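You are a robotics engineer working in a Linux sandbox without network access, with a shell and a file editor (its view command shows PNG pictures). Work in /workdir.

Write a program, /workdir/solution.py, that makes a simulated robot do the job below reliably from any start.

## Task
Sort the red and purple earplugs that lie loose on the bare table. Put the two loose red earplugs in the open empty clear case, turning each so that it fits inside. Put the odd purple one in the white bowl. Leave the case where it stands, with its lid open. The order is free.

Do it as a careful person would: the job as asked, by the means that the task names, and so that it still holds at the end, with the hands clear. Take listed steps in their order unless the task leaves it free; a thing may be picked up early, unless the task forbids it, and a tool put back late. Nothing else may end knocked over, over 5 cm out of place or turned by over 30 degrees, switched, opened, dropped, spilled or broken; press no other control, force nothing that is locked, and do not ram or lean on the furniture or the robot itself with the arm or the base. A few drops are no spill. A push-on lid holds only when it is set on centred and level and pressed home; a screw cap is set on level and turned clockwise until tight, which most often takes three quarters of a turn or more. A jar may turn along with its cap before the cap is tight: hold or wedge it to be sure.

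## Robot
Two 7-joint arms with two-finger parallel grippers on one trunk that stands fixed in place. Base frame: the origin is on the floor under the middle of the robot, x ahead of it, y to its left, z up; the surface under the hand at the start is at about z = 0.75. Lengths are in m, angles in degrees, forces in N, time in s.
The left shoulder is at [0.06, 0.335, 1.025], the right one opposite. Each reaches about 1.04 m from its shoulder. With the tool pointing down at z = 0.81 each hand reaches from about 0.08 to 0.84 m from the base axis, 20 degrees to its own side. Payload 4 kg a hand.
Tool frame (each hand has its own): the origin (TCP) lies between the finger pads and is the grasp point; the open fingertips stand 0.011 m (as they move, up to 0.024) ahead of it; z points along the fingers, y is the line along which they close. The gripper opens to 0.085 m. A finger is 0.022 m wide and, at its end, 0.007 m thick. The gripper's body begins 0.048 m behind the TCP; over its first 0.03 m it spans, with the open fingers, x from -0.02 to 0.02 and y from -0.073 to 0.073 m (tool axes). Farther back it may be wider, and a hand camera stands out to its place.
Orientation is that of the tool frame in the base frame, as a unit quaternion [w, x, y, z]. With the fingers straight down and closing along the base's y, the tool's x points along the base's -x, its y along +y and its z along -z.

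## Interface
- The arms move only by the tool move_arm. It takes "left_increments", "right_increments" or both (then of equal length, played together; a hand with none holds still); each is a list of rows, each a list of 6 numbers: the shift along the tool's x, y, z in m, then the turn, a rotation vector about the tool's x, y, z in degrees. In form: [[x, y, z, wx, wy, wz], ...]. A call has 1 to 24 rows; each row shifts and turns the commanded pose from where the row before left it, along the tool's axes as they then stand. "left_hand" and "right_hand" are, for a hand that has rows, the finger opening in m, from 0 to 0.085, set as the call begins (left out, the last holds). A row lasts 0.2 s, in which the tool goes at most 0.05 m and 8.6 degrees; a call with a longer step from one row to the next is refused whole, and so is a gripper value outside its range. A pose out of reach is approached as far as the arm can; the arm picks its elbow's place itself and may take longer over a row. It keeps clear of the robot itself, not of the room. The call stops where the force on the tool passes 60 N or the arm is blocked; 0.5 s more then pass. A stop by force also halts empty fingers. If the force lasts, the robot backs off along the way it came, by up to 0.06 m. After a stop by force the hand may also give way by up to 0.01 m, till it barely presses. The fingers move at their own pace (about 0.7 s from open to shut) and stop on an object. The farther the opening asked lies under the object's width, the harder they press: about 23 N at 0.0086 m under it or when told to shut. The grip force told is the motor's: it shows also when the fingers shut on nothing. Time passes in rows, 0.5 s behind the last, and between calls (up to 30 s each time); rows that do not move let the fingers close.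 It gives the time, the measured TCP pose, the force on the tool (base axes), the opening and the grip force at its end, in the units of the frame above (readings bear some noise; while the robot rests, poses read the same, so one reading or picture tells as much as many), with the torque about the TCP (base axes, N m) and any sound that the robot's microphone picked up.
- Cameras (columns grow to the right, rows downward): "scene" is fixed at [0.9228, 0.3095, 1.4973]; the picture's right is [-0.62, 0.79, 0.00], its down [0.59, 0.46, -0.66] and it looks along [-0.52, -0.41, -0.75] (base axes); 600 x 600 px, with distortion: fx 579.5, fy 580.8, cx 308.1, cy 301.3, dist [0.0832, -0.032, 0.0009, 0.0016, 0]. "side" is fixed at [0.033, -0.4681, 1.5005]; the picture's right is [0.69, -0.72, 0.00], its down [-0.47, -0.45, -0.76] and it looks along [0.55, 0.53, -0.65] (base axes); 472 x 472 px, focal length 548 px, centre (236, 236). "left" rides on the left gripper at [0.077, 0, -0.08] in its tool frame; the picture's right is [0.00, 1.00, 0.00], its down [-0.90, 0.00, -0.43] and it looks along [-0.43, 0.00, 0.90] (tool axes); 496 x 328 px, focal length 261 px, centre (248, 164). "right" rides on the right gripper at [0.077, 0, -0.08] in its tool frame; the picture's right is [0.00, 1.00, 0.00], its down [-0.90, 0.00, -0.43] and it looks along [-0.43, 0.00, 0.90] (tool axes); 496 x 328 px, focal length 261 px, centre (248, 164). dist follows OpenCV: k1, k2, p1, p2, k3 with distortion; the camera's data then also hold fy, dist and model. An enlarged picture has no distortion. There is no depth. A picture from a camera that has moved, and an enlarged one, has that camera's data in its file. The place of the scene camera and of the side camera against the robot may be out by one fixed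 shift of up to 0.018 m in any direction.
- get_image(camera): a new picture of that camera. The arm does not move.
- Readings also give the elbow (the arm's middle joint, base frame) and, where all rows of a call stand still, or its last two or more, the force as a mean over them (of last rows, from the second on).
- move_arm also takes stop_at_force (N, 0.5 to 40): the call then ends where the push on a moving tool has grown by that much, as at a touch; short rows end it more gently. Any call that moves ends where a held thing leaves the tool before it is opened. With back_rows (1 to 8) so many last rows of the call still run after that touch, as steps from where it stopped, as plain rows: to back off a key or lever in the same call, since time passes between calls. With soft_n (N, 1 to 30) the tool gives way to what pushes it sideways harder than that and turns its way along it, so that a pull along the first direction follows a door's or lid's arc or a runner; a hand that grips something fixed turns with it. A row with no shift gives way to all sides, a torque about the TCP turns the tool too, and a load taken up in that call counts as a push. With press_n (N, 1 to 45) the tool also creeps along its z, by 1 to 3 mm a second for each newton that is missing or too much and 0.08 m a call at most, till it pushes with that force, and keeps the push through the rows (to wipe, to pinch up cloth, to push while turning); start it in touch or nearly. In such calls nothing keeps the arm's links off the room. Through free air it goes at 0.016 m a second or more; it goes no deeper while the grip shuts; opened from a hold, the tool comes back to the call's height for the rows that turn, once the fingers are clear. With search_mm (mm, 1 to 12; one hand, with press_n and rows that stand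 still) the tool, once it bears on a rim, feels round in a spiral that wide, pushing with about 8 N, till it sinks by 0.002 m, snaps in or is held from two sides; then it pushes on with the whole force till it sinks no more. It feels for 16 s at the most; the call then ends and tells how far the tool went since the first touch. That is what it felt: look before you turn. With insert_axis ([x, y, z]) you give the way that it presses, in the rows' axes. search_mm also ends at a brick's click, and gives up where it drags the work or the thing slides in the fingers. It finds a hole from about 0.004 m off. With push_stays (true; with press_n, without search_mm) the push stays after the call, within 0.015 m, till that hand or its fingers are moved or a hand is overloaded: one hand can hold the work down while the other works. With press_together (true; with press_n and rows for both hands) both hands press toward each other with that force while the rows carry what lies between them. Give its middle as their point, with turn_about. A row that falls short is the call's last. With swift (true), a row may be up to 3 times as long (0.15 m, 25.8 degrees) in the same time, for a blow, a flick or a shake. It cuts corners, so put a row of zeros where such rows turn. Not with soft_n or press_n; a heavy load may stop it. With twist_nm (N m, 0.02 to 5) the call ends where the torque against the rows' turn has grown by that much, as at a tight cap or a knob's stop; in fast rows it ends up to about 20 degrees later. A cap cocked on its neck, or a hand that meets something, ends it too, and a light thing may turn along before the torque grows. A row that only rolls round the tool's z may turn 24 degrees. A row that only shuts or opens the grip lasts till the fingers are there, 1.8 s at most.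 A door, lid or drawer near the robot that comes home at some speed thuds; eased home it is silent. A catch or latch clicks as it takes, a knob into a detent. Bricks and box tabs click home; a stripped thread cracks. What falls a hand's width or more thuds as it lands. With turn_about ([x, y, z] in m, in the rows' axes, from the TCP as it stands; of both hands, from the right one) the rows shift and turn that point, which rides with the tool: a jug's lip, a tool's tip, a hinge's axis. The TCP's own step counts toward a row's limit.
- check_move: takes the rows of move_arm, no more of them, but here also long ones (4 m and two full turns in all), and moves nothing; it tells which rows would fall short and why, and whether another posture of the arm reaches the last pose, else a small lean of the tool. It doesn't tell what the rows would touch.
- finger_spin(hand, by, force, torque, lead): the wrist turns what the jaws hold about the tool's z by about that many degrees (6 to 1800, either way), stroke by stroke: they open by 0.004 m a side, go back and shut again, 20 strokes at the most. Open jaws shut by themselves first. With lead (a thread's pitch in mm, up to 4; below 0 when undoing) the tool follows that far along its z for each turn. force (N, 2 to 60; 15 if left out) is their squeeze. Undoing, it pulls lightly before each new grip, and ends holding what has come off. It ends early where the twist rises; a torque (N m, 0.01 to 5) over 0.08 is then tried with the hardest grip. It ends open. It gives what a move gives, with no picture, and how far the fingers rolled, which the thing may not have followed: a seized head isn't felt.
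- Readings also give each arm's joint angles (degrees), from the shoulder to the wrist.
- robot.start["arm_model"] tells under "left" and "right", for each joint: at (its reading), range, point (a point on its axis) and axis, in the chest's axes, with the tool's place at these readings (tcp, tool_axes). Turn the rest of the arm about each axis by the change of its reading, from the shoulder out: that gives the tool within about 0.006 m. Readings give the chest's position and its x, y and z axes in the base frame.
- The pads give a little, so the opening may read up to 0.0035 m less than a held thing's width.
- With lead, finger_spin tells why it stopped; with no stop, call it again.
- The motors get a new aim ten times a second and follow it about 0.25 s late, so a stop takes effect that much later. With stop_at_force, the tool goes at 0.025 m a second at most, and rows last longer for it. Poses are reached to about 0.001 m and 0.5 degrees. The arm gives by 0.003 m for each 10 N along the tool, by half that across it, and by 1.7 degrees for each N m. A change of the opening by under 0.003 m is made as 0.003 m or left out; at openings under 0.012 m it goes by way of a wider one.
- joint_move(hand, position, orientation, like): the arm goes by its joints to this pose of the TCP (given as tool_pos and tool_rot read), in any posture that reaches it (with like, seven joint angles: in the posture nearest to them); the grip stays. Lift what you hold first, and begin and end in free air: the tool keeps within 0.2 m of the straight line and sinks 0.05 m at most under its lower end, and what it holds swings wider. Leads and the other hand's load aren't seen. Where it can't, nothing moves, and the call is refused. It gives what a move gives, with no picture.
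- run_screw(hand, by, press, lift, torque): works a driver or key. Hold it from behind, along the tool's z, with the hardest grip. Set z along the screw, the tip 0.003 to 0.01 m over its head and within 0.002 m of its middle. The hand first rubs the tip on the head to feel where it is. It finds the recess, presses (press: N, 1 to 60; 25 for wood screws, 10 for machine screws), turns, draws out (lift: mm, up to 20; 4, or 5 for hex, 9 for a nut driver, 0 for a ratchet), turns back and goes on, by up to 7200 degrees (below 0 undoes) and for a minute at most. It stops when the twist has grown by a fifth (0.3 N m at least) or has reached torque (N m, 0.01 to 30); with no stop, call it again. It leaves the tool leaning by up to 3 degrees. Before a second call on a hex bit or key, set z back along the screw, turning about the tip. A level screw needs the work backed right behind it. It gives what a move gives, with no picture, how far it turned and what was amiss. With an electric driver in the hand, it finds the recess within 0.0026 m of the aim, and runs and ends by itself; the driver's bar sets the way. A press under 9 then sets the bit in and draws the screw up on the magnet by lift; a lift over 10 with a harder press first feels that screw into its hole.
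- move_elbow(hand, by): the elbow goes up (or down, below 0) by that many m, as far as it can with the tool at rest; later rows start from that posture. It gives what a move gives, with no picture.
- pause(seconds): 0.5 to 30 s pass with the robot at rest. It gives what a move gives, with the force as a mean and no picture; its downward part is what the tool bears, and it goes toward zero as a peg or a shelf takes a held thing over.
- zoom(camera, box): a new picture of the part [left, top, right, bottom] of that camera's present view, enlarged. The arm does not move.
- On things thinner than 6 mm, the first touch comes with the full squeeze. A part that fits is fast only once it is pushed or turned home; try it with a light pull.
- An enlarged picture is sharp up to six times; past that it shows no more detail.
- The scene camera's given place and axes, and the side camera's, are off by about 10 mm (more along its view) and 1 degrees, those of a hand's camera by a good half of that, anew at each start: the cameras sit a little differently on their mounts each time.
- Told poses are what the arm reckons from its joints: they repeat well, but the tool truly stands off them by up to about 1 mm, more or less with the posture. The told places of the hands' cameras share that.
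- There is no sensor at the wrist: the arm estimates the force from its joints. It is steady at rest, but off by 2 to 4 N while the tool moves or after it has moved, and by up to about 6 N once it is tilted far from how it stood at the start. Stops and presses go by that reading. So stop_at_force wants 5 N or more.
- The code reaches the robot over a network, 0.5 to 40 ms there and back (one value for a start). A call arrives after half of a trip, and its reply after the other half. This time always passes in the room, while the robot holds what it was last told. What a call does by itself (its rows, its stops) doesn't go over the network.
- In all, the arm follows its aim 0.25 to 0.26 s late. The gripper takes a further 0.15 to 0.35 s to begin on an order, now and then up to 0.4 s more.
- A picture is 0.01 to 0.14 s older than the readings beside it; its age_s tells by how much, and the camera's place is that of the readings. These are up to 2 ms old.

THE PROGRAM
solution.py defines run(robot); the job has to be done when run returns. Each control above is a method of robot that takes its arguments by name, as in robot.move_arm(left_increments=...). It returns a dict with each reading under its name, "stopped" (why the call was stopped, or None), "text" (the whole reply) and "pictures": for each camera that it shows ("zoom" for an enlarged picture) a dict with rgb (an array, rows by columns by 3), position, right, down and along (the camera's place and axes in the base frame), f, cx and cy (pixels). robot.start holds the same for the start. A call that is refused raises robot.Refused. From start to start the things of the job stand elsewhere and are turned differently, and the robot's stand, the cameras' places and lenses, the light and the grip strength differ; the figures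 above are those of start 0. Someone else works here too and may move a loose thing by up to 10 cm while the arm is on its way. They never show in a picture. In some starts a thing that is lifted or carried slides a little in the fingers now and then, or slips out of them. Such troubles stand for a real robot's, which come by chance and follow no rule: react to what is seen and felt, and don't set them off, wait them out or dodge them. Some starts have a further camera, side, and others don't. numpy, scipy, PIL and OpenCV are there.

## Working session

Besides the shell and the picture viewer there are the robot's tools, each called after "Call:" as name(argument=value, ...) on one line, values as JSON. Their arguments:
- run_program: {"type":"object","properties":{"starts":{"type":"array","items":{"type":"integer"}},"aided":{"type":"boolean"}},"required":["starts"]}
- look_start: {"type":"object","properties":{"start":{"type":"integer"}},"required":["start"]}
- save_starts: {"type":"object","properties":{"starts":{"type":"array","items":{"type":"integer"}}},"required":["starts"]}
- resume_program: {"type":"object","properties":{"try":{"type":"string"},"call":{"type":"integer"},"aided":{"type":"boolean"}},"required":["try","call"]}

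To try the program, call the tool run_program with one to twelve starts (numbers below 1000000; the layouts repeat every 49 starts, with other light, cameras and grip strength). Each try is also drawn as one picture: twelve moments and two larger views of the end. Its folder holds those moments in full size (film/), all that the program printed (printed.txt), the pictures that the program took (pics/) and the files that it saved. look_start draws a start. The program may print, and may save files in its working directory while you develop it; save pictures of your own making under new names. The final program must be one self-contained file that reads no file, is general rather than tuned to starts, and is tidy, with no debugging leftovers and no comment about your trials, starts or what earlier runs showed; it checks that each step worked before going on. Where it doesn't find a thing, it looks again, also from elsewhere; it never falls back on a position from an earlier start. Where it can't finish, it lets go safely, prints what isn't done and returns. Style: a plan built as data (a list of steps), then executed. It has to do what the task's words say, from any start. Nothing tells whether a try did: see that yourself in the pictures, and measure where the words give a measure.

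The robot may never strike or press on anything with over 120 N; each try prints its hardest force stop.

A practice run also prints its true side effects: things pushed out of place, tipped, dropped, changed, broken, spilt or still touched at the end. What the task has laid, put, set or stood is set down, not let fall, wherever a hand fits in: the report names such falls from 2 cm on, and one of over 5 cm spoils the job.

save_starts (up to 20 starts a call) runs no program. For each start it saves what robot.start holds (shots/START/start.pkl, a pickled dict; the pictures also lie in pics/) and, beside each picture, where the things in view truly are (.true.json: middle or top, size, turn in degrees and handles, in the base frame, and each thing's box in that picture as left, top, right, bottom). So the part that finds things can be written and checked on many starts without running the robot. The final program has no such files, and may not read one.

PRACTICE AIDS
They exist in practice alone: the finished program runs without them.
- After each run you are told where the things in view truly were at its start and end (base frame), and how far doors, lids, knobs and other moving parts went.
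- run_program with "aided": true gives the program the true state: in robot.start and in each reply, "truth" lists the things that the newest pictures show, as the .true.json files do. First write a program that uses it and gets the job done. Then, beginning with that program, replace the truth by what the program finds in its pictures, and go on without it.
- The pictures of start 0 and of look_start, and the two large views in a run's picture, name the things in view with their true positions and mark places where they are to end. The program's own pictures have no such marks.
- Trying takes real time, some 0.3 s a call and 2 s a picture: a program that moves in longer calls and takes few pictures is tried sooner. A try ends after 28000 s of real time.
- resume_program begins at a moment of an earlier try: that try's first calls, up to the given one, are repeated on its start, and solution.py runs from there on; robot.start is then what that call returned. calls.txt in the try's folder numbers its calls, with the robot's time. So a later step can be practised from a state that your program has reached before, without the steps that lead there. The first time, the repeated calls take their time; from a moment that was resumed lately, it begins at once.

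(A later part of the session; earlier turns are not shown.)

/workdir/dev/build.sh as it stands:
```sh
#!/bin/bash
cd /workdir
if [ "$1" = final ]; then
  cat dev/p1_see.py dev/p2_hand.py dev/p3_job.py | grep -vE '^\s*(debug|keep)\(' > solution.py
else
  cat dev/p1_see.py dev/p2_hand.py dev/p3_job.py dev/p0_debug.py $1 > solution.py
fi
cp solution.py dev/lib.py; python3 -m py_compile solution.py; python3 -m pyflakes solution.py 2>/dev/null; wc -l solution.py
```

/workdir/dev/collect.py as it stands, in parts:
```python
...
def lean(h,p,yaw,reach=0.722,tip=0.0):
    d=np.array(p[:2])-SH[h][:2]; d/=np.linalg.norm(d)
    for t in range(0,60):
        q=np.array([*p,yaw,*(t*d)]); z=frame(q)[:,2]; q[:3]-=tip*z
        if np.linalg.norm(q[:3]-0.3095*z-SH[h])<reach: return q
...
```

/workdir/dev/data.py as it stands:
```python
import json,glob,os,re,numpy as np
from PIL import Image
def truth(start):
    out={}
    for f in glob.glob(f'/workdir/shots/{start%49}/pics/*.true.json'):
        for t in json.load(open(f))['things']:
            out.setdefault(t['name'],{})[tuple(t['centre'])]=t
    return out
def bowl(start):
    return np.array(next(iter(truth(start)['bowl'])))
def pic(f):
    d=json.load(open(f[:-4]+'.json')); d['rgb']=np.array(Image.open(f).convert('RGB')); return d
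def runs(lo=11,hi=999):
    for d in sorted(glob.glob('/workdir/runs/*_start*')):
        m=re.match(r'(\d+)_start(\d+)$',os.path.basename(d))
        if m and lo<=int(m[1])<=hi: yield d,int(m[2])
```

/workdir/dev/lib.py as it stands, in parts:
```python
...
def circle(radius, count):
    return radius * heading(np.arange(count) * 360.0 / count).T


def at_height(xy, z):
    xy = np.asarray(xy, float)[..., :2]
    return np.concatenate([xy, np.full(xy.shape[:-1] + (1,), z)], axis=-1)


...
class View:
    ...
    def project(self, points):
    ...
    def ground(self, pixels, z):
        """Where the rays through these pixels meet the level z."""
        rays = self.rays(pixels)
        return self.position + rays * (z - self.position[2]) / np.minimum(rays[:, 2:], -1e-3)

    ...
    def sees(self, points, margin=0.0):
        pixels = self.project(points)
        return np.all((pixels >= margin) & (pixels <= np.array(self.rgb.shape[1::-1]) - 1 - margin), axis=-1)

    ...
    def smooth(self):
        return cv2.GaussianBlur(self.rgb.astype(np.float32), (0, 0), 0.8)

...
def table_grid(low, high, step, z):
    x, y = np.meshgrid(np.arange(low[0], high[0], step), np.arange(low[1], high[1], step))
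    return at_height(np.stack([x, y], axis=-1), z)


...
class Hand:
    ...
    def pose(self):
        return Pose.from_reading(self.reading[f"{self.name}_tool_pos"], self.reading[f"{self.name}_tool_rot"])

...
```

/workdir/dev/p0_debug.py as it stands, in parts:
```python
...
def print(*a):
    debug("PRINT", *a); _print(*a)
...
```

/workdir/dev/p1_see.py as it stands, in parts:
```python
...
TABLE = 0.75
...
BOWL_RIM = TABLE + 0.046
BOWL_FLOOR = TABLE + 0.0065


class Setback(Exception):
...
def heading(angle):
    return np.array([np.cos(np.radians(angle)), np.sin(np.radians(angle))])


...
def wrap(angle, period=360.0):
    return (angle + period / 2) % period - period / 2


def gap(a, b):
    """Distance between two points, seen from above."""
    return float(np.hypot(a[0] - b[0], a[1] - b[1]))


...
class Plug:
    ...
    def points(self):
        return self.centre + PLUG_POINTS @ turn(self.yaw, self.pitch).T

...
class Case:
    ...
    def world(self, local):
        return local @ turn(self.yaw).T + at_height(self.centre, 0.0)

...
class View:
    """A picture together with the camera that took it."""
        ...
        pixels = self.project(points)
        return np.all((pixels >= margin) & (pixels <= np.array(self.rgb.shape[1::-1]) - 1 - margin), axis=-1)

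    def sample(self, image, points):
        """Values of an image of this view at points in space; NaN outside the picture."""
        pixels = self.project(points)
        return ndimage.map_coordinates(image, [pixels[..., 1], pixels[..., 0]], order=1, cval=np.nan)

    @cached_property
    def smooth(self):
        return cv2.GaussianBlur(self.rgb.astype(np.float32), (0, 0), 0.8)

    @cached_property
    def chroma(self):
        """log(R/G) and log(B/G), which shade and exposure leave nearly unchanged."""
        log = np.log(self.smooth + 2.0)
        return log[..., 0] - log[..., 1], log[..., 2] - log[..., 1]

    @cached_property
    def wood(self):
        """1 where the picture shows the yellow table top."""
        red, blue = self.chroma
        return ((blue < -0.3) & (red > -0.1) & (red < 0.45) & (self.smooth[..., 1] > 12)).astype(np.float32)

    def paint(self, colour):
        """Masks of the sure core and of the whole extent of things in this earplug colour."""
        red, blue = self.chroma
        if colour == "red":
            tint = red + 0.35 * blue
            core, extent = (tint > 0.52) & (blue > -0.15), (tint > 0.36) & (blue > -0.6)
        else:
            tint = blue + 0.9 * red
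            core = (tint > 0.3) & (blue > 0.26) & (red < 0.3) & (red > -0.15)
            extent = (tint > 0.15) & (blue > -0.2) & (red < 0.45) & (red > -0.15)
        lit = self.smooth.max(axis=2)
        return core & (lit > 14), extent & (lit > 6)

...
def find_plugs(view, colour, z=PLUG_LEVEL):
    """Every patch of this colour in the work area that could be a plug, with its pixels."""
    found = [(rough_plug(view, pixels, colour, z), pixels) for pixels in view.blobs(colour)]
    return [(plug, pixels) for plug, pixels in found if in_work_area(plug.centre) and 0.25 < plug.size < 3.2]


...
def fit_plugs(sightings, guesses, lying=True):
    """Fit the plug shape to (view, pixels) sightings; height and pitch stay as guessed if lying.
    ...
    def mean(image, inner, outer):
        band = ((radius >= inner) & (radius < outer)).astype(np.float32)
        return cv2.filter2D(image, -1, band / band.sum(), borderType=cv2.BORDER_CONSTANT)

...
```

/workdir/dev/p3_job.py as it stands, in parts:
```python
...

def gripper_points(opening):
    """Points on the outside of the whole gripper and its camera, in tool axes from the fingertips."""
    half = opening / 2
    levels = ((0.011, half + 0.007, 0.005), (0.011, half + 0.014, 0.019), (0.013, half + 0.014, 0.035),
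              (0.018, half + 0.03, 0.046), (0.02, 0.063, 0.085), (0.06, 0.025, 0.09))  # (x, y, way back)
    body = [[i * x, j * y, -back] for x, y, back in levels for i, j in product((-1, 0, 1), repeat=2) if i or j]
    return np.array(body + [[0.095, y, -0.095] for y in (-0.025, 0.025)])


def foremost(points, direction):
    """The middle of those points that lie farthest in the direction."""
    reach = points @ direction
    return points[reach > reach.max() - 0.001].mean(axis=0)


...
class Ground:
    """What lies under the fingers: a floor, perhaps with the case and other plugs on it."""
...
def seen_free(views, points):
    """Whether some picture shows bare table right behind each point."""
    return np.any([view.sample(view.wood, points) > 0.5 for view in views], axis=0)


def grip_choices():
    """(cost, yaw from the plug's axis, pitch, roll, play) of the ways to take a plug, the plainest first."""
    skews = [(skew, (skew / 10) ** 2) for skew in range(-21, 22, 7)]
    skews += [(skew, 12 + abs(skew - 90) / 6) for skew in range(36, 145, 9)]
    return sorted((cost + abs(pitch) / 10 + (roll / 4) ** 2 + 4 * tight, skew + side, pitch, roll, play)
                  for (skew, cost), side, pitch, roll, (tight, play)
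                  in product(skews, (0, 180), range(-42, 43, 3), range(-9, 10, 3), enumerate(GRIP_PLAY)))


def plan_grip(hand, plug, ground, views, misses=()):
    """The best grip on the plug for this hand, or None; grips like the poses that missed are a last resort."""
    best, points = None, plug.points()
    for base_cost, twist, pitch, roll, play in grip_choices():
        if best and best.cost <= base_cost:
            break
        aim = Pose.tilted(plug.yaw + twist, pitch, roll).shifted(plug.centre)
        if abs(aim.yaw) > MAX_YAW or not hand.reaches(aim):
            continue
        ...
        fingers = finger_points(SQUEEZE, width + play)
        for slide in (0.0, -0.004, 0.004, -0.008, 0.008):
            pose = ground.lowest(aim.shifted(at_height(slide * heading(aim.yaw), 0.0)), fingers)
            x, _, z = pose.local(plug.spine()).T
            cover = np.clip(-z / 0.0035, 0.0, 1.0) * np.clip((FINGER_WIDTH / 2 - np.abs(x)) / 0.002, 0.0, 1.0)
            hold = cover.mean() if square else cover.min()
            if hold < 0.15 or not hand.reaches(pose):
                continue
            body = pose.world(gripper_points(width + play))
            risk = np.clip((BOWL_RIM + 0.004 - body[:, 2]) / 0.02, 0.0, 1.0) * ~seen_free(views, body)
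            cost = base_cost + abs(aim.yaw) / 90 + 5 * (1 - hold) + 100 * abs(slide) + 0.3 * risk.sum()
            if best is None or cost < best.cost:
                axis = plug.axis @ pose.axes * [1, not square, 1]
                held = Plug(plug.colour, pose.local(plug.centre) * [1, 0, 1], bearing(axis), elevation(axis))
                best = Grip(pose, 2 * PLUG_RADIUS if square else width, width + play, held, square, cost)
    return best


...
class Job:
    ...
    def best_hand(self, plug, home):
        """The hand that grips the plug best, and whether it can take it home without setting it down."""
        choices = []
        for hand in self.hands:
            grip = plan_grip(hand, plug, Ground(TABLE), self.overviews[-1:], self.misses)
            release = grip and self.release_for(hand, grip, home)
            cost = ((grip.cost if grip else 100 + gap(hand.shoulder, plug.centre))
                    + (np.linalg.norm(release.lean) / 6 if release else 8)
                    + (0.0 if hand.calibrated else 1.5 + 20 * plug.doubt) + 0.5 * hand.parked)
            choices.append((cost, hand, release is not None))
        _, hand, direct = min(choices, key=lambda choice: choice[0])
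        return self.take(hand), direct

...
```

View /workdir/dev/m.png

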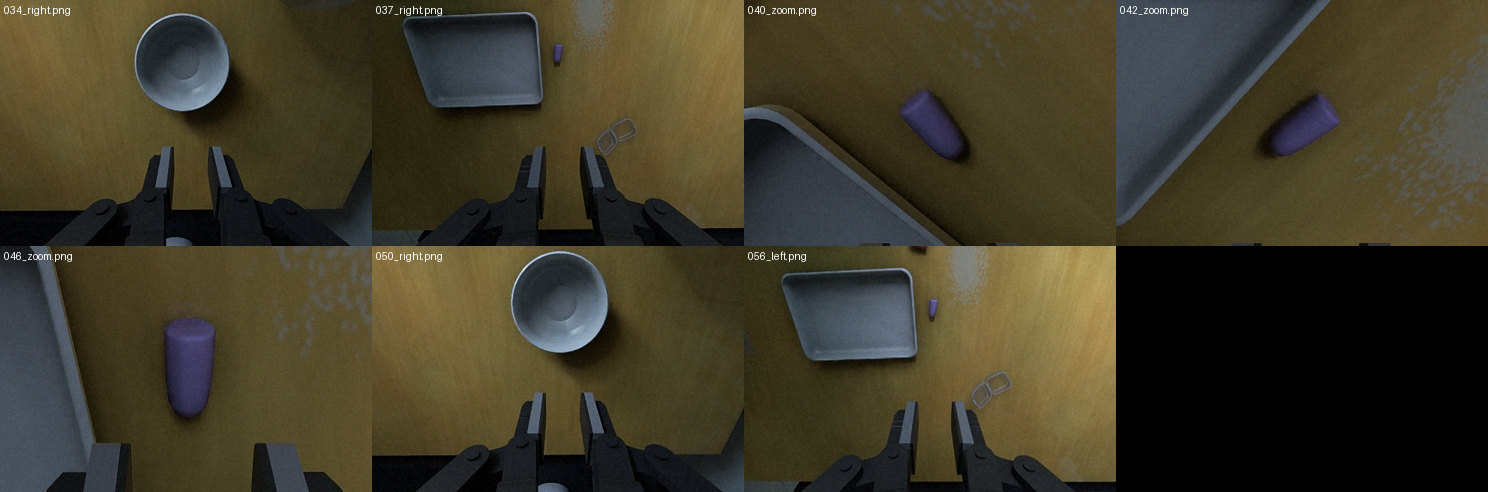

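```bash
cd /workdir && python3 - <<'E'
p='dev/p2_hand.py'; s=open(p).read()
print(s.count('def gripper_points'))
p3='dev/p3_job.py'; t=open(p3).read()
old=t[t.index('def gripper_points'):t.index('def foremost')]
new='''def gripper_points(opening):
    """Points on the outside of the whole gripper and its camera, in tool axes from the fingertips."""
    half = opening / 2
    fingers = ((0.011, half + 0.007, 0.005), (0.011, half + 0.015, 0.018), (0.013, half + 0.015, 0.035))
    body = ((0.018, half + 0.03, 0.046), (0.02, 0.063, 0.085), (0.06, 0.025, 0.09))  # (x, y, way back)
    return np.array([[i * x, j * y, -back] for x, y, back in fingers + body for i, j in product((-1, 0, 1), (-1, 1))]
                    + [[i * x, 0.0, -back] for x, _, back in body for i in (-1, 1)]
                    + [[0.095, y, -0.095] for y in (-0.025, 0.025)])


'''
t=t.replace(old,new)
t=t.replace('''            body = pose.world(gripper_points(width + play))
            risk = np.clip((BOWL_RIM + 0.004 - body[:, 2]) / 0.02, 0.0, 1.0) * ~seen_free(views, body)
            cost = base_cost + abs(aim.yaw) / 90 + 5 * (1 - hold) + 100 * abs(slide) + 0.3 * risk.sum()
''','''            risk = touch_risk(views, pose.world(gripper_points(width + play)))
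            cost = base_cost + abs(aim.yaw) / 90 + 5 * (1 - hold) + 100 * abs(slide) + risk
''')
t=t.replace('''def grip_choices():''','''def touch_risk(views, points):
    """Cost of having these points of the tool where the pictures show things, which may be as high as a tray or bowl."""
    heights = points[~seen_free(views, points), 2]
    low = np.clip((TRAY_RIM + 0.005 - heights) / 0.004, 0.0, 1.0).sum()
    return 5.0 * np.tanh(low) + 0.3 * np.clip((BOWL_RIM + 0.004 - heights) / 0.02, 0.0, 1.0).sum()


def grip_choices():''')
t=t.replace('(roll / 4) ** 2 + 4 * tight','(roll / 4) ** 2 + 1.5 * tight')
open(p3,'w').write(t)
p='dev/p1_see.py'; s=open(p).read()
s=s.replace('BOWL_FLOOR = TABLE + 0.0065\n','BOWL_FLOOR = TABLE + 0.0065\nTRAY_RIM = TABLE + 0.022\n')
open(p,'w').write(s)
E
dev/build.sh final; cat > dev/t26.py <<'E'
import sys,pickle,types; sys.path.insert(0,'/workdir/dev')
from data import *
import lib as L, final_v1 as O, cv2
from multiprocessing import Pool
cv2.setNumThreads(1)
def hand(M,name):
    h=object.__new__(M.Hand); h.name=name; h.shoulder=np.array([.06,.333*(1 if name=='left' else -1),1.025]); return h
def d(g,p): return None if g is None else 'skew %4.0f pitch %4.0f roll %3.0f slide %3.0f open %.0f cost %.1f'%(L.wrap(g.pose.yaw-p.yaw,180),g.pose.lean@L.heading(g.pose.yaw),g.pose.lean@L.heading(g.pose.yaw+90),1000*g.held.centre[0],1000*g.opening,g.cost)
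def one(a):
    dd,s=a; out=[];done=[]
    for f in sorted(glob.glob(dd+'/pics/*_left.png')+glob.glob(dd+'/pics/*_right.png'))[2:]:
        v=L.View(pic(f))
        if v.position[2]<1.0: continue
        for c in ('red','purple'):
            for p,px in L.find_plugs(v,c):
                if p.doubt>1.5 or p.bare<.1 or np.linalg.norm(px.mean(0)-[248,78])>45 or any(L.gap(p.centre,q)<.02 for q in done): continue
                done.append(p.centre)
                p=L.fit_plugs([(v,px)],[p])[0][0]
                n='left' if 'left' in f else 'right'
                a=O.plan_grip(hand(O,n),p,O.Ground(.75),[v]); b=L.plan_grip(hand(L,n),p,L.Ground(.75),[v])
                out.append((f[14:],p.centre[:2].round(2),d(a,p),d(b,p)))
    return out
if __name__=='__main__':
    with Pool(2) as p: res=sum(p.map(one,list(runs(18))+list(runs(13,14)),1),[])
    print(len(res))
    for f,c,a,b in res:
        if (a or '')[:-8].split('cost')[0].strip()[:44]!=(b or '')[:-8].split('cost')[0].strip()[:44]: print(f,c,'|',a,'|',b)
E
time python3 dev/t26.py
```

```text
0
1307 solution.py
171
018_start104/pics/011_left.png [0.69 0.16] | skew    7 pitch    0 roll   0 slide  -4 open 23 cost 3.6 | skew   14 pitch    0 roll   3 slide  -8 open 25 cost 6.5
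018_start157/pics/011_left.png [0.62 0.14] | skew    0 pitch    0 roll   0 slide  -4 open 22 cost 2.3 | skew    0 pitch   -0 roll  -3 slide  -4 open 22 cost 3.0
018_start245027/pics/011_left.png [0.67 0.07] | skew    0 pitch    0 roll   0 slide  -4 open 22 cost 3.2 | skew    7 pitch    0 roll   0 slide  -4 open 23 cost 5.7
018_start245027/pics/061_left.png [0.6 0.1] | skew   -7 pitch    0 roll   0 slide   0 open 23 cost 2.1 | skew    0 pitch    0 roll   0 slide   4 open 22 cost 1.3
018_start38073/pics/064_right.png [ 0.58 -0.16] | skew    0 pitch    0 roll   0 slide  -4 open 22 cost 2.3 | skew    0 pitch    0 roll   0 slide   0 open 22 cost 0.9
018_start416/pics/011_left.png [0.59 0.17] | skew    0 pitch    0 roll   0 slide   0 open 22 cost 2.3 | skew    0 pitch    0 roll   0 slide  -4 open 22 cost 2.3
018_start416/pics/061_left.png [0.88 0.12] | skew  -90 pitch   24 roll  -0 slide  -8 open 34 cost 17.9 | skew  -90 pitch   30 roll  -0 slide  -8 open 34 cost 21.8
018_start494956/pics/061_left.png [ 0.8  -0.05] | skew  -90 pitch   24 roll  -0 slide  -8 open 34 cost 17.4 | skew  -90 pitch   27 roll  -0 slide  -8 open 34 cost 17.5
019_start32/pics/011_left.png [0.73 0.19] | skew    0 pitch    0 roll   0 slide   0 open 22 cost 2.3 | skew    7 pitch    0 roll   0 slide   0 open 23 cost 1.7
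019_start32/pics/101_left.png [0.81 0.22] | skew    0 pitch    9 roll  -0 slide   0 open 22 cost 5.6 | skew    0 pitch    9 roll  -0 slide  -4 open 22 cost 9.7
019_start33/pics/061_left.png [0.7  0.15] | skew    0 pitch    0 roll   0 slide   0 open 22 cost 3.0 | skew  -14 pitch    0 roll   0 slide   8 open 25 cost 5.8
019_start35/pics/011_left.png [0.69 0.14] | skew    0 pitch    0 roll   0 slide  -4 open 22 cost 1.8 | skew    0 pitch    0 roll   0 slide   0 open 22 cost 0.4
019_start36/pics/100_left.png [0.85 0.13] | skew    0 pitch   21 roll   0 slide  -4 open 22 cost 6.9 | skew    0 pitch   18 roll   0 slide   0 open 22 cost 6.0
019_start38/pics/011_left.png [0.59 0.18] | skew    0 pitch    0 roll   0 slide   4 open 22 cost 2.8 | skew   14 pitch    0 roll   0 slide   0 open 25 cost 2.7
019_start38/pics/100_left.png [0.63 0.21] | skew    0 pitch    0 roll   0 slide   0 open 22 cost 2.7 | skew    0 pitch    0 roll   0 slide  -8 open 22 cost 3.4
020_start41/pics/011_left.png [0.59 0.12] | skew   -0 pitch    0 roll   0 slide   0 open 22 cost 3.0 | skew   -0 pitch    0 roll   6 slide  -4 open 15 cost 6.5
020_start44/pics/061_left.png [0.7  0.11] | skew    0 pitch    0 roll   0 slide   0 open 22 cost 2.6 | skew    0 pitch    0 roll   0 slide   4 open 22 cost 3.0
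020_start46/pics/062_left.png [0.63 0.09] | skew    0 pitch    0 roll   0 slide  -4 open 22 cost 4.7 | skew    0 pitch    0 roll   0 slide   0 open 22 cost 8.1
020_start47/pics/100_left.png [0.66 0.11] | skew    0 pitch    0 roll   0 slide   4 open 22 cost 3.6 | skew   -7 pitch    0 roll   0 slide   0 open 23 cost 7.5
013_start2/pics/011_left.png [0.61 0.14] | skew    0 pitch    0 roll   0 slide   0 open 22 cost 2.0 | skew  -14 pitch    0 roll   0 slide   0 open 25 cost 2.7
013_start21/pics/147_left.png [0.67 0.35] | skew    0 pitch    0 roll   0 slide   0 open 22 cost 2.5 | skew    0 pitch    3 roll   0 slide   0 open 22 cost 2.1
013_start24/pics/011_left.png [0.6  0.17] | skew    0 pitch    0 roll   0 slide   0 open 22 cost 2.3 | skew    0 pitch    0 roll   0 slide  -4 open 22 cost 2.3
013_start8/pics/011_left.png [0.48 0.18] | skew    0 pitch    0 roll   0 slide  -4 open 22 cost 1.7 | skew    0 pitch    0 roll   0 slide   0 open 22 cost 0.4
014_start12/pics/011_left.png [0.72 0.1 ] | skew   -0 pitch    0 roll   0 slide  -4 open 22 cost 2.6 | skew   -0 pitch    0 roll   0 slide   0 open 22 cost 1.3
014_start14/pics/061_left.png [ 0.68 -0.06] | skew    0 pitch    6 roll   0 slide  -4 open 22 cost 3.7 | skew    0 pitch    3 roll  -3 slide  -4 open 22 cost 3.5
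014_start23/pics/011_left.png [0.57 0.07] | skew    0 pitch    3 roll   0 slide   0 open 22 cost 2.4 | skew    0 pitch    0 roll   0 slide   0 open 22 cost 1.1
014_start25/pics/105_left.png [0.71 0.1 ] | skew    7 pitch    0 roll   0 slide   0 open 23 cost 2.0 | skew    0 pitch    0 roll   0 slide   0 open 22 cost 0.9
014_start26/pics/062_left.png [ 0.79 -0.06] | skew   21 pitch   39 roll  -0 slide  -5 open 27 cost 14.2 | skew   21 pitch   39 roll  -0 slide  -2 open 27 cost 13.4
real	2m13.009s
user	4m15.211s
sys	0m2.857s
```

```bash
cd /workdir && python3 - <<'E'
p3='dev/p3_job.py'; t=open(p3).read()
old=t[t.index('def touch_risk'):t.index('def grip_choices')]
new='''def touch_risk(view, points):
    """Cost of having points of the tool over bulky things, which are as high as a tray and may be as high as a bowl."""
    heights = points[view.sample(view.bulky, points) > 0.3, 2]
    sure = np.clip((TRAY_RIM + 0.004 - heights) / 0.003, 0.0, 1.0).sum()
    return 15.0 * np.tanh(sure) + 0.3 * np.clip((BOWL_RIM + 0.004 - heights) / 0.02, 0.0, 1.0).sum()


'''
t=t.replace(old,new)
t=t.replace('def plan_grip(hand, plug, ground, views, misses=())','def plan_grip(hand, plug, ground, overview, misses=())')
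t=t.replace('touch_risk(views, pose','touch_risk(overview, pose')
t=t.replace('self.overviews[-1:], self.misses','self.overviews[-1], self.misses')
open(p3,'w').write(t)
p='dev/p1_see.py'; s=open(p).read()
s=s.replace('''    def paint(self, colour):''','''    @cached_property
    def bulky(self):
        """1 where a wide picture shows a thing that is far larger than a plug or a mark on the table."""
        covered = cv2.morphologyEx(1 - self.wood, cv2.MORPH_OPEN, np.ones((3, 3), np.uint8))
        covered = ndimage.binary_fill_holes(covered).astype(np.float32)
        return cv2.morphologyEx(covered, cv2.MORPH_OPEN, cv2.getStructuringElement(cv2.MORPH_ELLIPSE, (45, 45)))

    def paint(self, colour):''')
open(p,'w').write(s)
E
dev/build.sh final; sed -i 's/L.Ground(.75),\[v\])/L.Ground(.75),v)/' dev/t26.py; sed -i 's/^        if (a or.*$/        if b is None or "skew    0" not in b.replace("-0"," 0") or "roll   0" not in b.replace("-0"," 0") or "slide   0" not in b.replace("-0"," 0") or "open 22" not in b: print(f,c,"|",a,"|",b)/' dev/t26.py; time python3 dev/t26.py; python3 - <<'E'
import sys; sys.path.insert(0,'/workdir/dev')
from data import *
import lib as L
fs=['019_start32/pics/101_left.png','020_start41/pics/011_left.png','019_start33/pics/061_left.png','020_start47/pics/100_left.png','020_start46/pics/062_left.png','019_start38/pics/100_left.png','018_start245027/pics/011_left.png','018_start416/pics/061_left.png','018_start494956/pics/061_left.png','014_start26/pics/062_left.png','020_start42/pics/048_left.png','018_start104/pics/011_left.png']
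W=Image.new('RGB',(372*4,246*3))
for i,f in enumerate(fs):
    v=L.View(pic('/workdir/runs/'+f)); im=np.clip(v.rgb*1.3,0,255); im[...,0]+=90*v.bulky
    W.paste(Image.fromarray(np.clip(im,0,255).astype(np.uint8)).resize((372,246)),(372*(i%4),246*(i//4)))
W.save('/workdir/dev/m.png')
E
```

```text
1314 solution.py
171
018_start1523/pics/011_left.png [0.62 0.12] | skew    0 pitch    0 roll   0 slide   0 open 22 cost 3.6 | skew    0 pitch    0 roll   0 slide   0 open 16 cost 2.1
018_start1523/pics/066_right.png [0.76 0.1 ] | skew   -7 pitch   27 roll  -0 slide  -1 open 23 cost 8.9 | skew   -7 pitch   27 roll  -0 slide  -1 open 23 cost 7.9
018_start157/pics/064_right.png [ 0.85 -0.15] | skew   -7 pitch   27 roll  -0 slide  -4 open 23 cost 9.2 | skew   -7 pitch   27 roll  -0 slide  -4 open 23 cost 8.2
018_start157/pics/125_left.png [0.79 0.17] | skew    0 pitch   -0 roll  -6 slide   0 open 22 cost 6.4 | skew    0 pitch   -0 roll  -6 slide   0 open 22 cost 5.5
018_start211746/pics/061_left.png [ 0.87 -0.06] | skew    0 pitch   33 roll  -0 slide  -1 open 22 cost 8.6 | skew    0 pitch   33 roll  -0 slide  -1 open 22 cost 7.6
018_start416/pics/011_left.png [0.59 0.17] | skew    0 pitch    0 roll   0 slide   0 open 22 cost 2.3 | skew    0 pitch    0 roll   0 slide  -4 open 22 cost 2.3
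018_start416/pics/061_left.png [0.88 0.12] | skew  -90 pitch   24 roll  -0 slide  -8 open 34 cost 17.9 | skew  -72 pitch   42 roll  -0 slide  -8 open 35 cost 24.1
018_start494956/pics/061_left.png [ 0.8  -0.05] | skew  -90 pitch   24 roll  -0 slide  -8 open 34 cost 17.4 | skew  -90 pitch   24 roll  -0 slide  -8 open 34 cost 16.7
018_start494956/pics/131_left.png [0.85 0.16] | skew    0 pitch   27 roll  -0 slide  -4 open 22 cost 8.3 | skew    0 pitch   27 roll  -0 slide  -4 open 22 cost 7.3
018_start494956/pics/169_left.png [0.87 0.13] | skew   -0 pitch   24 roll   0 slide  -4 open 22 cost 7.7 | skew   -0 pitch   24 roll   0 slide  -4 open 22 cost 7.0
018_start735021/pics/106_left.png [0.87 0.01] | skew  -90 pitch   30 roll  -0 slide  -8 open 34 cost 18.6 | skew  -90 pitch   30 roll  -0 slide  -8 open 28 cost 18.9
019_start31/pics/011_left.png [0.82 0.13] | skew   -7 pitch   27 roll   0 slide  -1 open 23 cost 8.5 | skew   -7 pitch   27 roll   0 slide  -1 open 23 cost 7.5
019_start32/pics/101_left.png [0.81 0.22] | skew    0 pitch    9 roll  -0 slide   0 open 22 cost 5.6 | skew   -7 pitch    9 roll   6 slide  -4 open 23 cost 18.7
019_start33/pics/104_left.png [ 0.87 -0.1 ] | skew  -72 pitch   42 roll   0 slide  -8 open 35 cost 24.9 | skew  -72 pitch   42 roll   0 slide  -8 open 35 cost 24.6
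019_start34/pics/120_left.png [ 0.79 -0.11] | skew   -0 pitch   30 roll   0 slide  -4 open 22 cost 8.5 | skew   -0 pitch   30 roll   0 slide  -4 open 22 cost 7.5
019_start37/pics/060_left.png [0.88 0.07] | skew   -0 pitch   27 roll  -0 slide  -4 open 22 cost 8.0 | skew   -0 pitch   27 roll  -0 slide  -4 open 22 cost 7.0
019_start37/pics/100_left.png [0.92 0.12] | skew   90 pitch   33 roll   0 slide  -8 open 34 cost 20.6 | skew   90 pitch   33 roll   0 slide  -8 open 34 cost 34.7
019_start38/pics/100_left.png [0.63 0.21] | skew    0 pitch    0 roll   0 slide   0 open 22 cost 2.7 | skew    7 pitch    0 roll   0 slide  -4 open 23 cost 2.6
020_start39/pics/011_left.png [0.64 0.19] | skew   -0 pitch    0 roll   0 slide   0 open 22 cost 4.0 | skew  -14 pitch    0 roll   0 slide   8 open 25 cost 4.6
020_start39/pics/060_left.png [0.84 0.07] | skew    7 pitch   21 roll   0 slide  -0 open 23 cost 7.6 | skew    7 pitch   21 roll   0 slide  -0 open 23 cost 6.6
020_start41/pics/011_left.png [0.59 0.12] | skew   -0 pitch    0 roll   0 slide   0 open 22 cost 3.0 | skew   -0 pitch    0 roll   6 slide  -4 open 15 cost 6.5
020_start41/pics/089_right.png [0.68 0.14] | skew   -7 pitch   12 roll   0 slide   0 open 23 cost 5.9 | skew   -7 pitch   12 roll   0 slide   0 open 23 cost 5.0
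020_start42/pics/408_right.png [ 0.84 -0.09] | skew    0 pitch   21 roll  -0 slide  -4 open 22 cost 7.6 | skew    0 pitch   21 roll  -0 slide  -4 open 22 cost 6.5
020_start42/pics/434_right.png [0.85 0.16] | skew    7 pitch   42 roll   0 slide  -2 open 23 cost 11.3 | skew    7 pitch   42 roll   0 slide  -2 open 23 cost 21.2
020_start44/pics/011_left.png [0.76 0.07] | skew    0 pitch    9 roll   0 slide  -4 open 22 cost 4.5 | skew    0 pitch    9 roll   0 slide  -4 open 22 cost 3.4
020_start44/pics/101_left.png [ 0.86 -0.05] | skew    7 pitch   39 roll   0 slide  -5 open 23 cost 10.4 | skew    7 pitch   39 roll   0 slide  -5 open 23 cost 9.4
020_start46/pics/062_left.png [0.63 0.09] | skew    0 pitch    0 roll   0 slide  -4 open 22 cost 4.7 | skew  -90 pitch    0 roll   0 slide   4 open 34 cost 13.0
020_start46/pics/103_left.png [0.71 0.02] | skew    0 pitch    0 roll  -3 slide   0 open 22 cost 3.5 | skew    0 pitch    0 roll  -3 slide   0 open 22 cost 2.3
020_start47/pics/100_left.png [0.66 0.11] | skew    0 pitch    0 roll   0 slide   4 open 22 cost 3.6 | skew  -14 pitch    0 roll   0 slide   8 open 25 cost 4.9
020_start48/pics/060_left.png [ 0.82 -0.03] | skew    0 pitch   30 roll   0 slide  -4 open 22 cost 8.4 | skew    0 pitch   30 roll   0 slide  -4 open 22 cost 7.3
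013_start11/pics/104_left.png [0.84 0.15] | skew   -7 pitch   27 roll   0 slide  -1 open 23 cost 8.5 | skew   -7 pitch   27 roll   0 slide  -1 open 23 cost 7.5
013_start13/pics/061_left.png [0.83 0.13] | skew  -14 pitch   27 roll  -0 slide  -4 open 25 cost 10.3 | skew  -14 pitch   27 roll  -0 slide  -4 open 25 cost 9.3
013_start21/pics/064_left.png [0.88 0.  ] | skew   90 pitch   33 roll   0 slide  -8 open 34 cost 18.0 | skew   90 pitch   33 roll   0 slide  -8 open 34 cost 17.7
013_start24/pics/011_left.png [0.6  0.17] | skew    0 pitch    0 roll   0 slide   0 open 22 cost 2.3 | skew    0 pitch    0 roll   0 slide  -4 open 22 cost 2.3
013_start24/pics/110_left.png [0.88 0.12] | skew   90 pitch   24 roll   0 slide  -8 open 34 cost 16.9 | skew   90 pitch   24 roll   0 slide  -8 open 34 cost 16.6
013_start3/pics/063_left.png [0.83 0.23] | skew   -0 pitch   12 roll   0 slide   0 open 22 cost 5.7 | skew   -0 pitch   12 roll   0 slide   0 open 16 cost 5.5
013_start8/pics/123_right.png [0.79 0.09] | skew  -90 pitch   27 roll  -0 slide  -8 open 34 cost 17.3 | skew  -90 pitch   27 roll  -0 slide  -8 open 34 cost 17.0
014_start12/pics/104_left.png [ 0.78 -0.04] | skew    0 pitch   18 roll   0 slide  -4 open 22 cost 6.7 | skew    0 pitch   18 roll   0 slide  -4 open 22 cost 5.7
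014_start17/pics/105_left.png [ 0.86 -0.06] | skew    0 pitch   33 roll   0 slide  -1 open 22 cost 8.6 | skew    0 pitch   33 roll   0 slide  -1 open 22 cost 7.6
014_start20/pics/108_left.png [0.78 0.12] | skew    0 pitch    9 roll   0 slide  -4 open 22 cost 4.4 | skew    0 pitch    9 roll   0 slide  -4 open 22 cost 3.8
014_start22/pics/109_right.png [0.77 0.1 ] | skew   -0 pitch   21 roll  -0 slide  -4 open 22 cost 7.5 | skew   -0 pitch   21 roll  -0 slide  -4 open 22 cost 6.5
014_start25/pics/011_left.png [0.77 0.09] | skew    7 pitch    6 roll   3 slide   0 open 23 cost 6.5 | skew    7 pitch    6 roll   3 slide   0 open 23 cost 5.4
014_start26/pics/062_left.png [ 0.79 -0.06] | skew   21 pitch   39 roll  -0 slide  -5 open 27 cost 14.2 | skew   21 pitch   39 roll  -0 slide  -2 open 27 cost 13.2
014_start28/pics/104_left.png [0.79 0.17] | skew   -7 pitch    6 roll   0 slide   0 open 23 cost 3.6 | skew   -7 pitch    6 roll   0 slide   0 open 23 cost 2.5
real	1m54.508s
user	3m38.927s
sys	0m2.846s
```

View /workdir/dev/m.png

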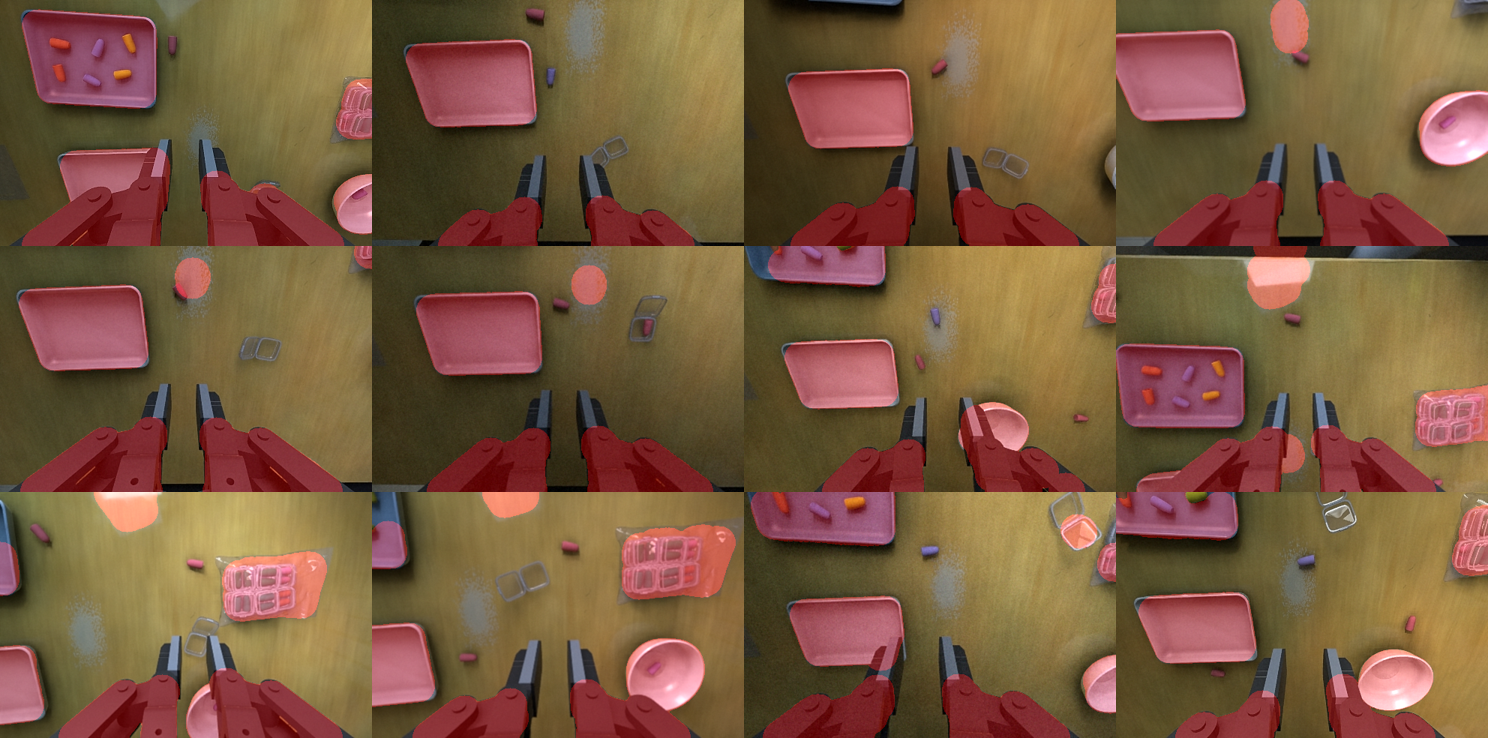

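```bash
cd /workdir && cat > dev/t27.py <<'E'
import sys; sys.path.insert(0,'/workdir/dev')
from data import *
import lib as L, cv2
from scipy import ndimage
rows={'tray':[],'glare':[],'patch':[]}
for dd,s in runs(13):
    T=truth(s); trays=sorted(T['sorting tray']); tray=np.array(trays[0])
    if tray[0]>.7: continue
    for f in sorted(glob.glob(dd+'/pics/*_left.png')+glob.glob(dd+'/pics/*_right.png'))[2:9]:
        v=L.View(pic(f))
        if v.position[2]<1.0: continue
        red,blue=v.chroma
        P=L.at_height(tray[:2]+L.circle(.04,20),.752)
        if v.sees(P).all() and v.project(P)[:,1].max()<185: rows['tray'].append([np.median(v.sample(c,P)) for c in (red,blue,blue-red)])
        g=(v.smooth[...,1]>2.0*np.median(v.smooth[:190,:,1]))&(v.wood<.5); g[60:]=0
        g=ndimage.binary_opening(g,np.ones((15,15)))
        if g.sum()>300 and v.ground([np.argwhere(g).mean(0)[::-1]],.75)[0,0]>.8: rows['glare'].append([np.median(c[g]) for c in (red,blue,blue-red)])
        c=tray[:2]+[.08,-.18]
        P=L.table_grid(c-.03,c+.03,.002,.75).reshape(-1,3)
        if v.sees(P).all() and v.project(P)[:,1].max()<185:
            b=v.sample(cv2.GaussianBlur(blue,(0,0),3),P)
            rows['patch'].append([(b>t).sum()*4 for t in (-.3,-.15,-.05)])
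for k,r in rows.items(): print(k,len(r));print(np.percentile(r,[0,2,10,50,90,98,100],axis=0).T.round(2))
E
python3 dev/t27.py
```

```text
Traceback (most recent call last):
  File "/workdir/dev/t27.py", line 7, in <module>
    T=truth(s); trays=sorted(T['sorting tray']); tray=np.array(trays[0])
                             ~^^^^^^^^^^^^^^^^
KeyError: 'sorting tray'
```

```bash
cd /workdir && sed -i "s/trays=sorted(T\['sorting tray'\])/trays=sorted(T.get('sorting tray',[(1,1,1)]))/" dev/t27.py && python3 dev/t27.py
```

```text
tray 55
[[-0.17 -0.16 -0.15 -0.1  -0.05  0.    0.01]
 [ 0.03  0.04  0.06  0.09  0.13  0.15  0.15]
 [ 0.03  0.04  0.11  0.21  0.27  0.29  0.3 ]]
glare 1
[[ 0.01  0.01  0.01  0.01  0.01  0.01  0.01]
 [-0.05 -0.05 -0.05 -0.05 -0.05 -0.05 -0.05]
 [-0.06 -0.06 -0.06 -0.06 -0.06 -0.06 -0.06]]
patch 92
[[ 708.   1061.12 1196.4  1554.   2033.6  2138.08 2716.  ]
 [  72.    300.48  428.    778.   1307.6  1367.92 1824.  ]
 [   0.      0.      0.      0.    520.8   765.76 1244.  ]]
```

```bash
cd /workdir && python3 - <<'E'
p='dev/p1_see.py'; s=open(p).read()
a=s.index('    @cached_property\n    def bulky'); b=s.index('    def paint(self, colour):')
s=s[:a]+'''    @cached_property
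    def bulky(self):
        """1 where a wide picture shows a thing far larger than a plug, other than a glare or a mark on the table."""
        solid = ndimage.binary_fill_holes((self.chroma[1] > -0.04) & (self.smooth[..., 1] < 180)).astype(np.float32)
        core = cv2.erode(solid, cv2.getStructuringElement(cv2.MORPH_ELLIPSE, (41, 41)))
        return cv2.dilate(core, cv2.getStructuringElement(cv2.MORPH_ELLIPSE, (55, 55))) * (1 - self.wood)

'''+s[b:]
open(p,'w').write(s)
E
dev/build.sh final; python3 - <<'E'
s=open('/workdir/dev/t26.py').read()
i=s.index('        if b is None or')
s=s[:i]+'''        k=lambda x:(x or '').split('cost')[0].replace('-0',' 0')
        if k(a)!=k(b) and not ('skew    0 pitch    0 roll   0 slide   0 open 22' in k(b)) or float(b.split('cost')[1])>float(a.split('cost')[1])+1: print(f,c,'|',a,'|',b)
'''
open('/workdir/dev/t26.py','w').write(s)
E
python3 dev/t26.py; python3 - <<'E'
import sys; sys.path.insert(0,'/workdir/dev')
from data import *
import lib as L
fs=['019_start32/pics/101_left.png','020_start41/pics/011_left.png','020_start47/pics/100_left.png','020_start46/pics/062_left.png','019_start38/pics/100_left.png','018_start416/pics/061_left.png','018_start494956/pics/061_left.png','014_start26/pics/062_left.png']
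W=Image.new('RGB',(372*4,246*2))
for i,f in enumerate(fs):
    v=L.View(pic('/workdir/runs/'+f)); im=np.clip(v.rgb*1.3,0,255); im[...,0]+=90*v.bulky
    W.paste(Image.fromarray(np.clip(im,0,255).astype(np.uint8)).resize((372,246)),(372*(i%4),246*(i//4)))
W.save('/workdir/dev/m.png')
E
```

```text
1314 solution.py
171
018_start1523/pics/011_left.png [0.62 0.12] | skew    0 pitch    0 roll   0 slide   0 open 22 cost 3.6 | skew   -7 pitch    0 roll   0 slide   0 open 23 cost 1.2
018_start416/pics/011_left.png [0.59 0.17] | skew    0 pitch    0 roll   0 slide   0 open 22 cost 2.3 | skew    0 pitch    0 roll   0 slide  -4 open 22 cost 2.3
018_start735021/pics/062_left.png [0.66 0.35] | skew    0 pitch    0 roll   0 slide   0 open 22 cost 2.7 | skew    0 pitch    0 roll   0 slide   0 open 16 cost 3.0
018_start980001/pics/107_left.png [0.69 0.37] | skew    0 pitch    0 roll   0 slide   0 open 22 cost 2.0 | skew    0 pitch    3 roll   0 slide   0 open 22 cost 1.7
019_start32/pics/101_left.png [0.81 0.22] | skew    0 pitch    9 roll  -0 slide   0 open 22 cost 5.6 | skew   -7 pitch    9 roll   6 slide  -4 open 23 cost 18.7
019_start36/pics/100_left.png [0.85 0.13] | skew    0 pitch   21 roll   0 slide  -4 open 22 cost 6.9 | skew    0 pitch   18 roll   0 slide   0 open 22 cost 6.0
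020_start41/pics/011_left.png [0.59 0.12] | skew   -0 pitch    0 roll   0 slide   0 open 22 cost 3.0 | skew   -0 pitch    0 roll   6 slide  -4 open 15 cost 6.5
013_start21/pics/147_left.png [0.67 0.35] | skew    0 pitch    0 roll   0 slide   0 open 22 cost 2.5 | skew    0 pitch    3 roll   0 slide   0 open 22 cost 2.1
013_start24/pics/011_left.png [0.6  0.17] | skew    0 pitch    0 roll   0 slide   0 open 22 cost 2.3 | skew    0 pitch    0 roll   0 slide  -4 open 22 cost 2.3
013_start3/pics/063_left.png [0.83 0.23] | skew   -0 pitch   12 roll   0 slide   0 open 22 cost 5.7 | skew   -0 pitch   12 roll   0 slide   0 open 16 cost 5.7
014_start14/pics/061_left.png [ 0.68 -0.06] | skew    0 pitch    6 roll   0 slide  -4 open 22 cost 3.7 | skew    0 pitch    6 roll   0 slide   0 open 22 cost 2.3
014_start26/pics/062_left.png [ 0.79 -0.06] | skew   21 pitch   39 roll  -0 slide  -5 open 27 cost 14.2 | skew   21 pitch   39 roll  -0 slide  -2 open 27 cost 13.2
```

View /workdir/dev/m.png

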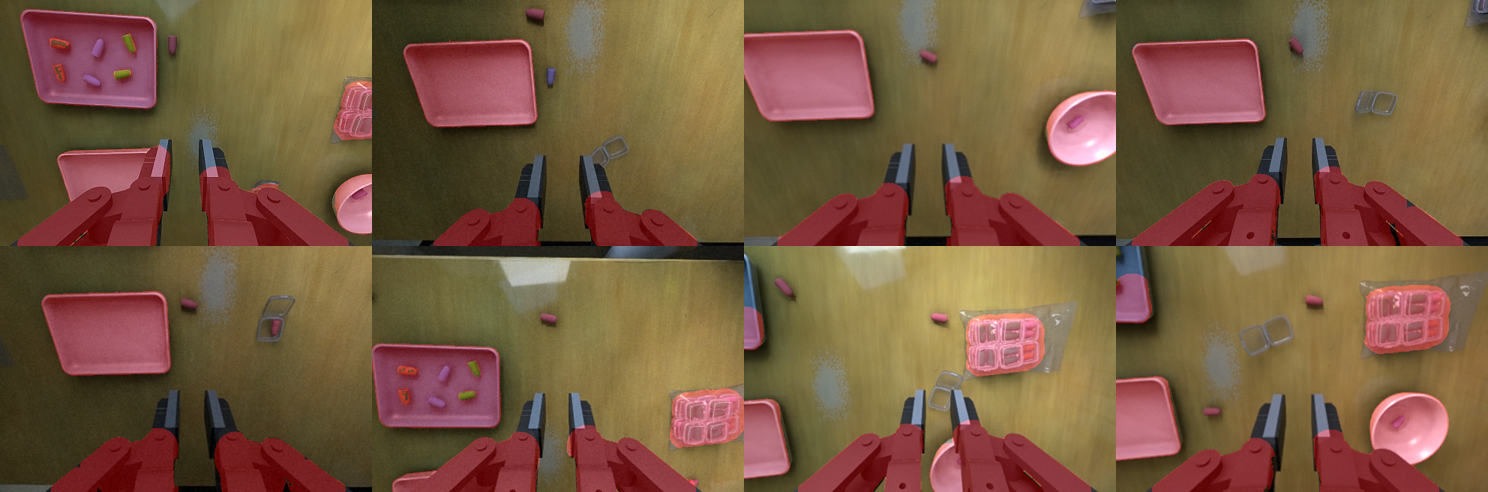

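```bash
cd /workdir && dev/build.sh; python3 -c "print([49*k+l for k,l in zip(range(101,110),(3,24,38,42,46,32,41,44,37))])"
```

```text
1371 solution.py
[4952, 5022, 5085, 5138, 5191, 5226, 5284, 5336, 5378]
```

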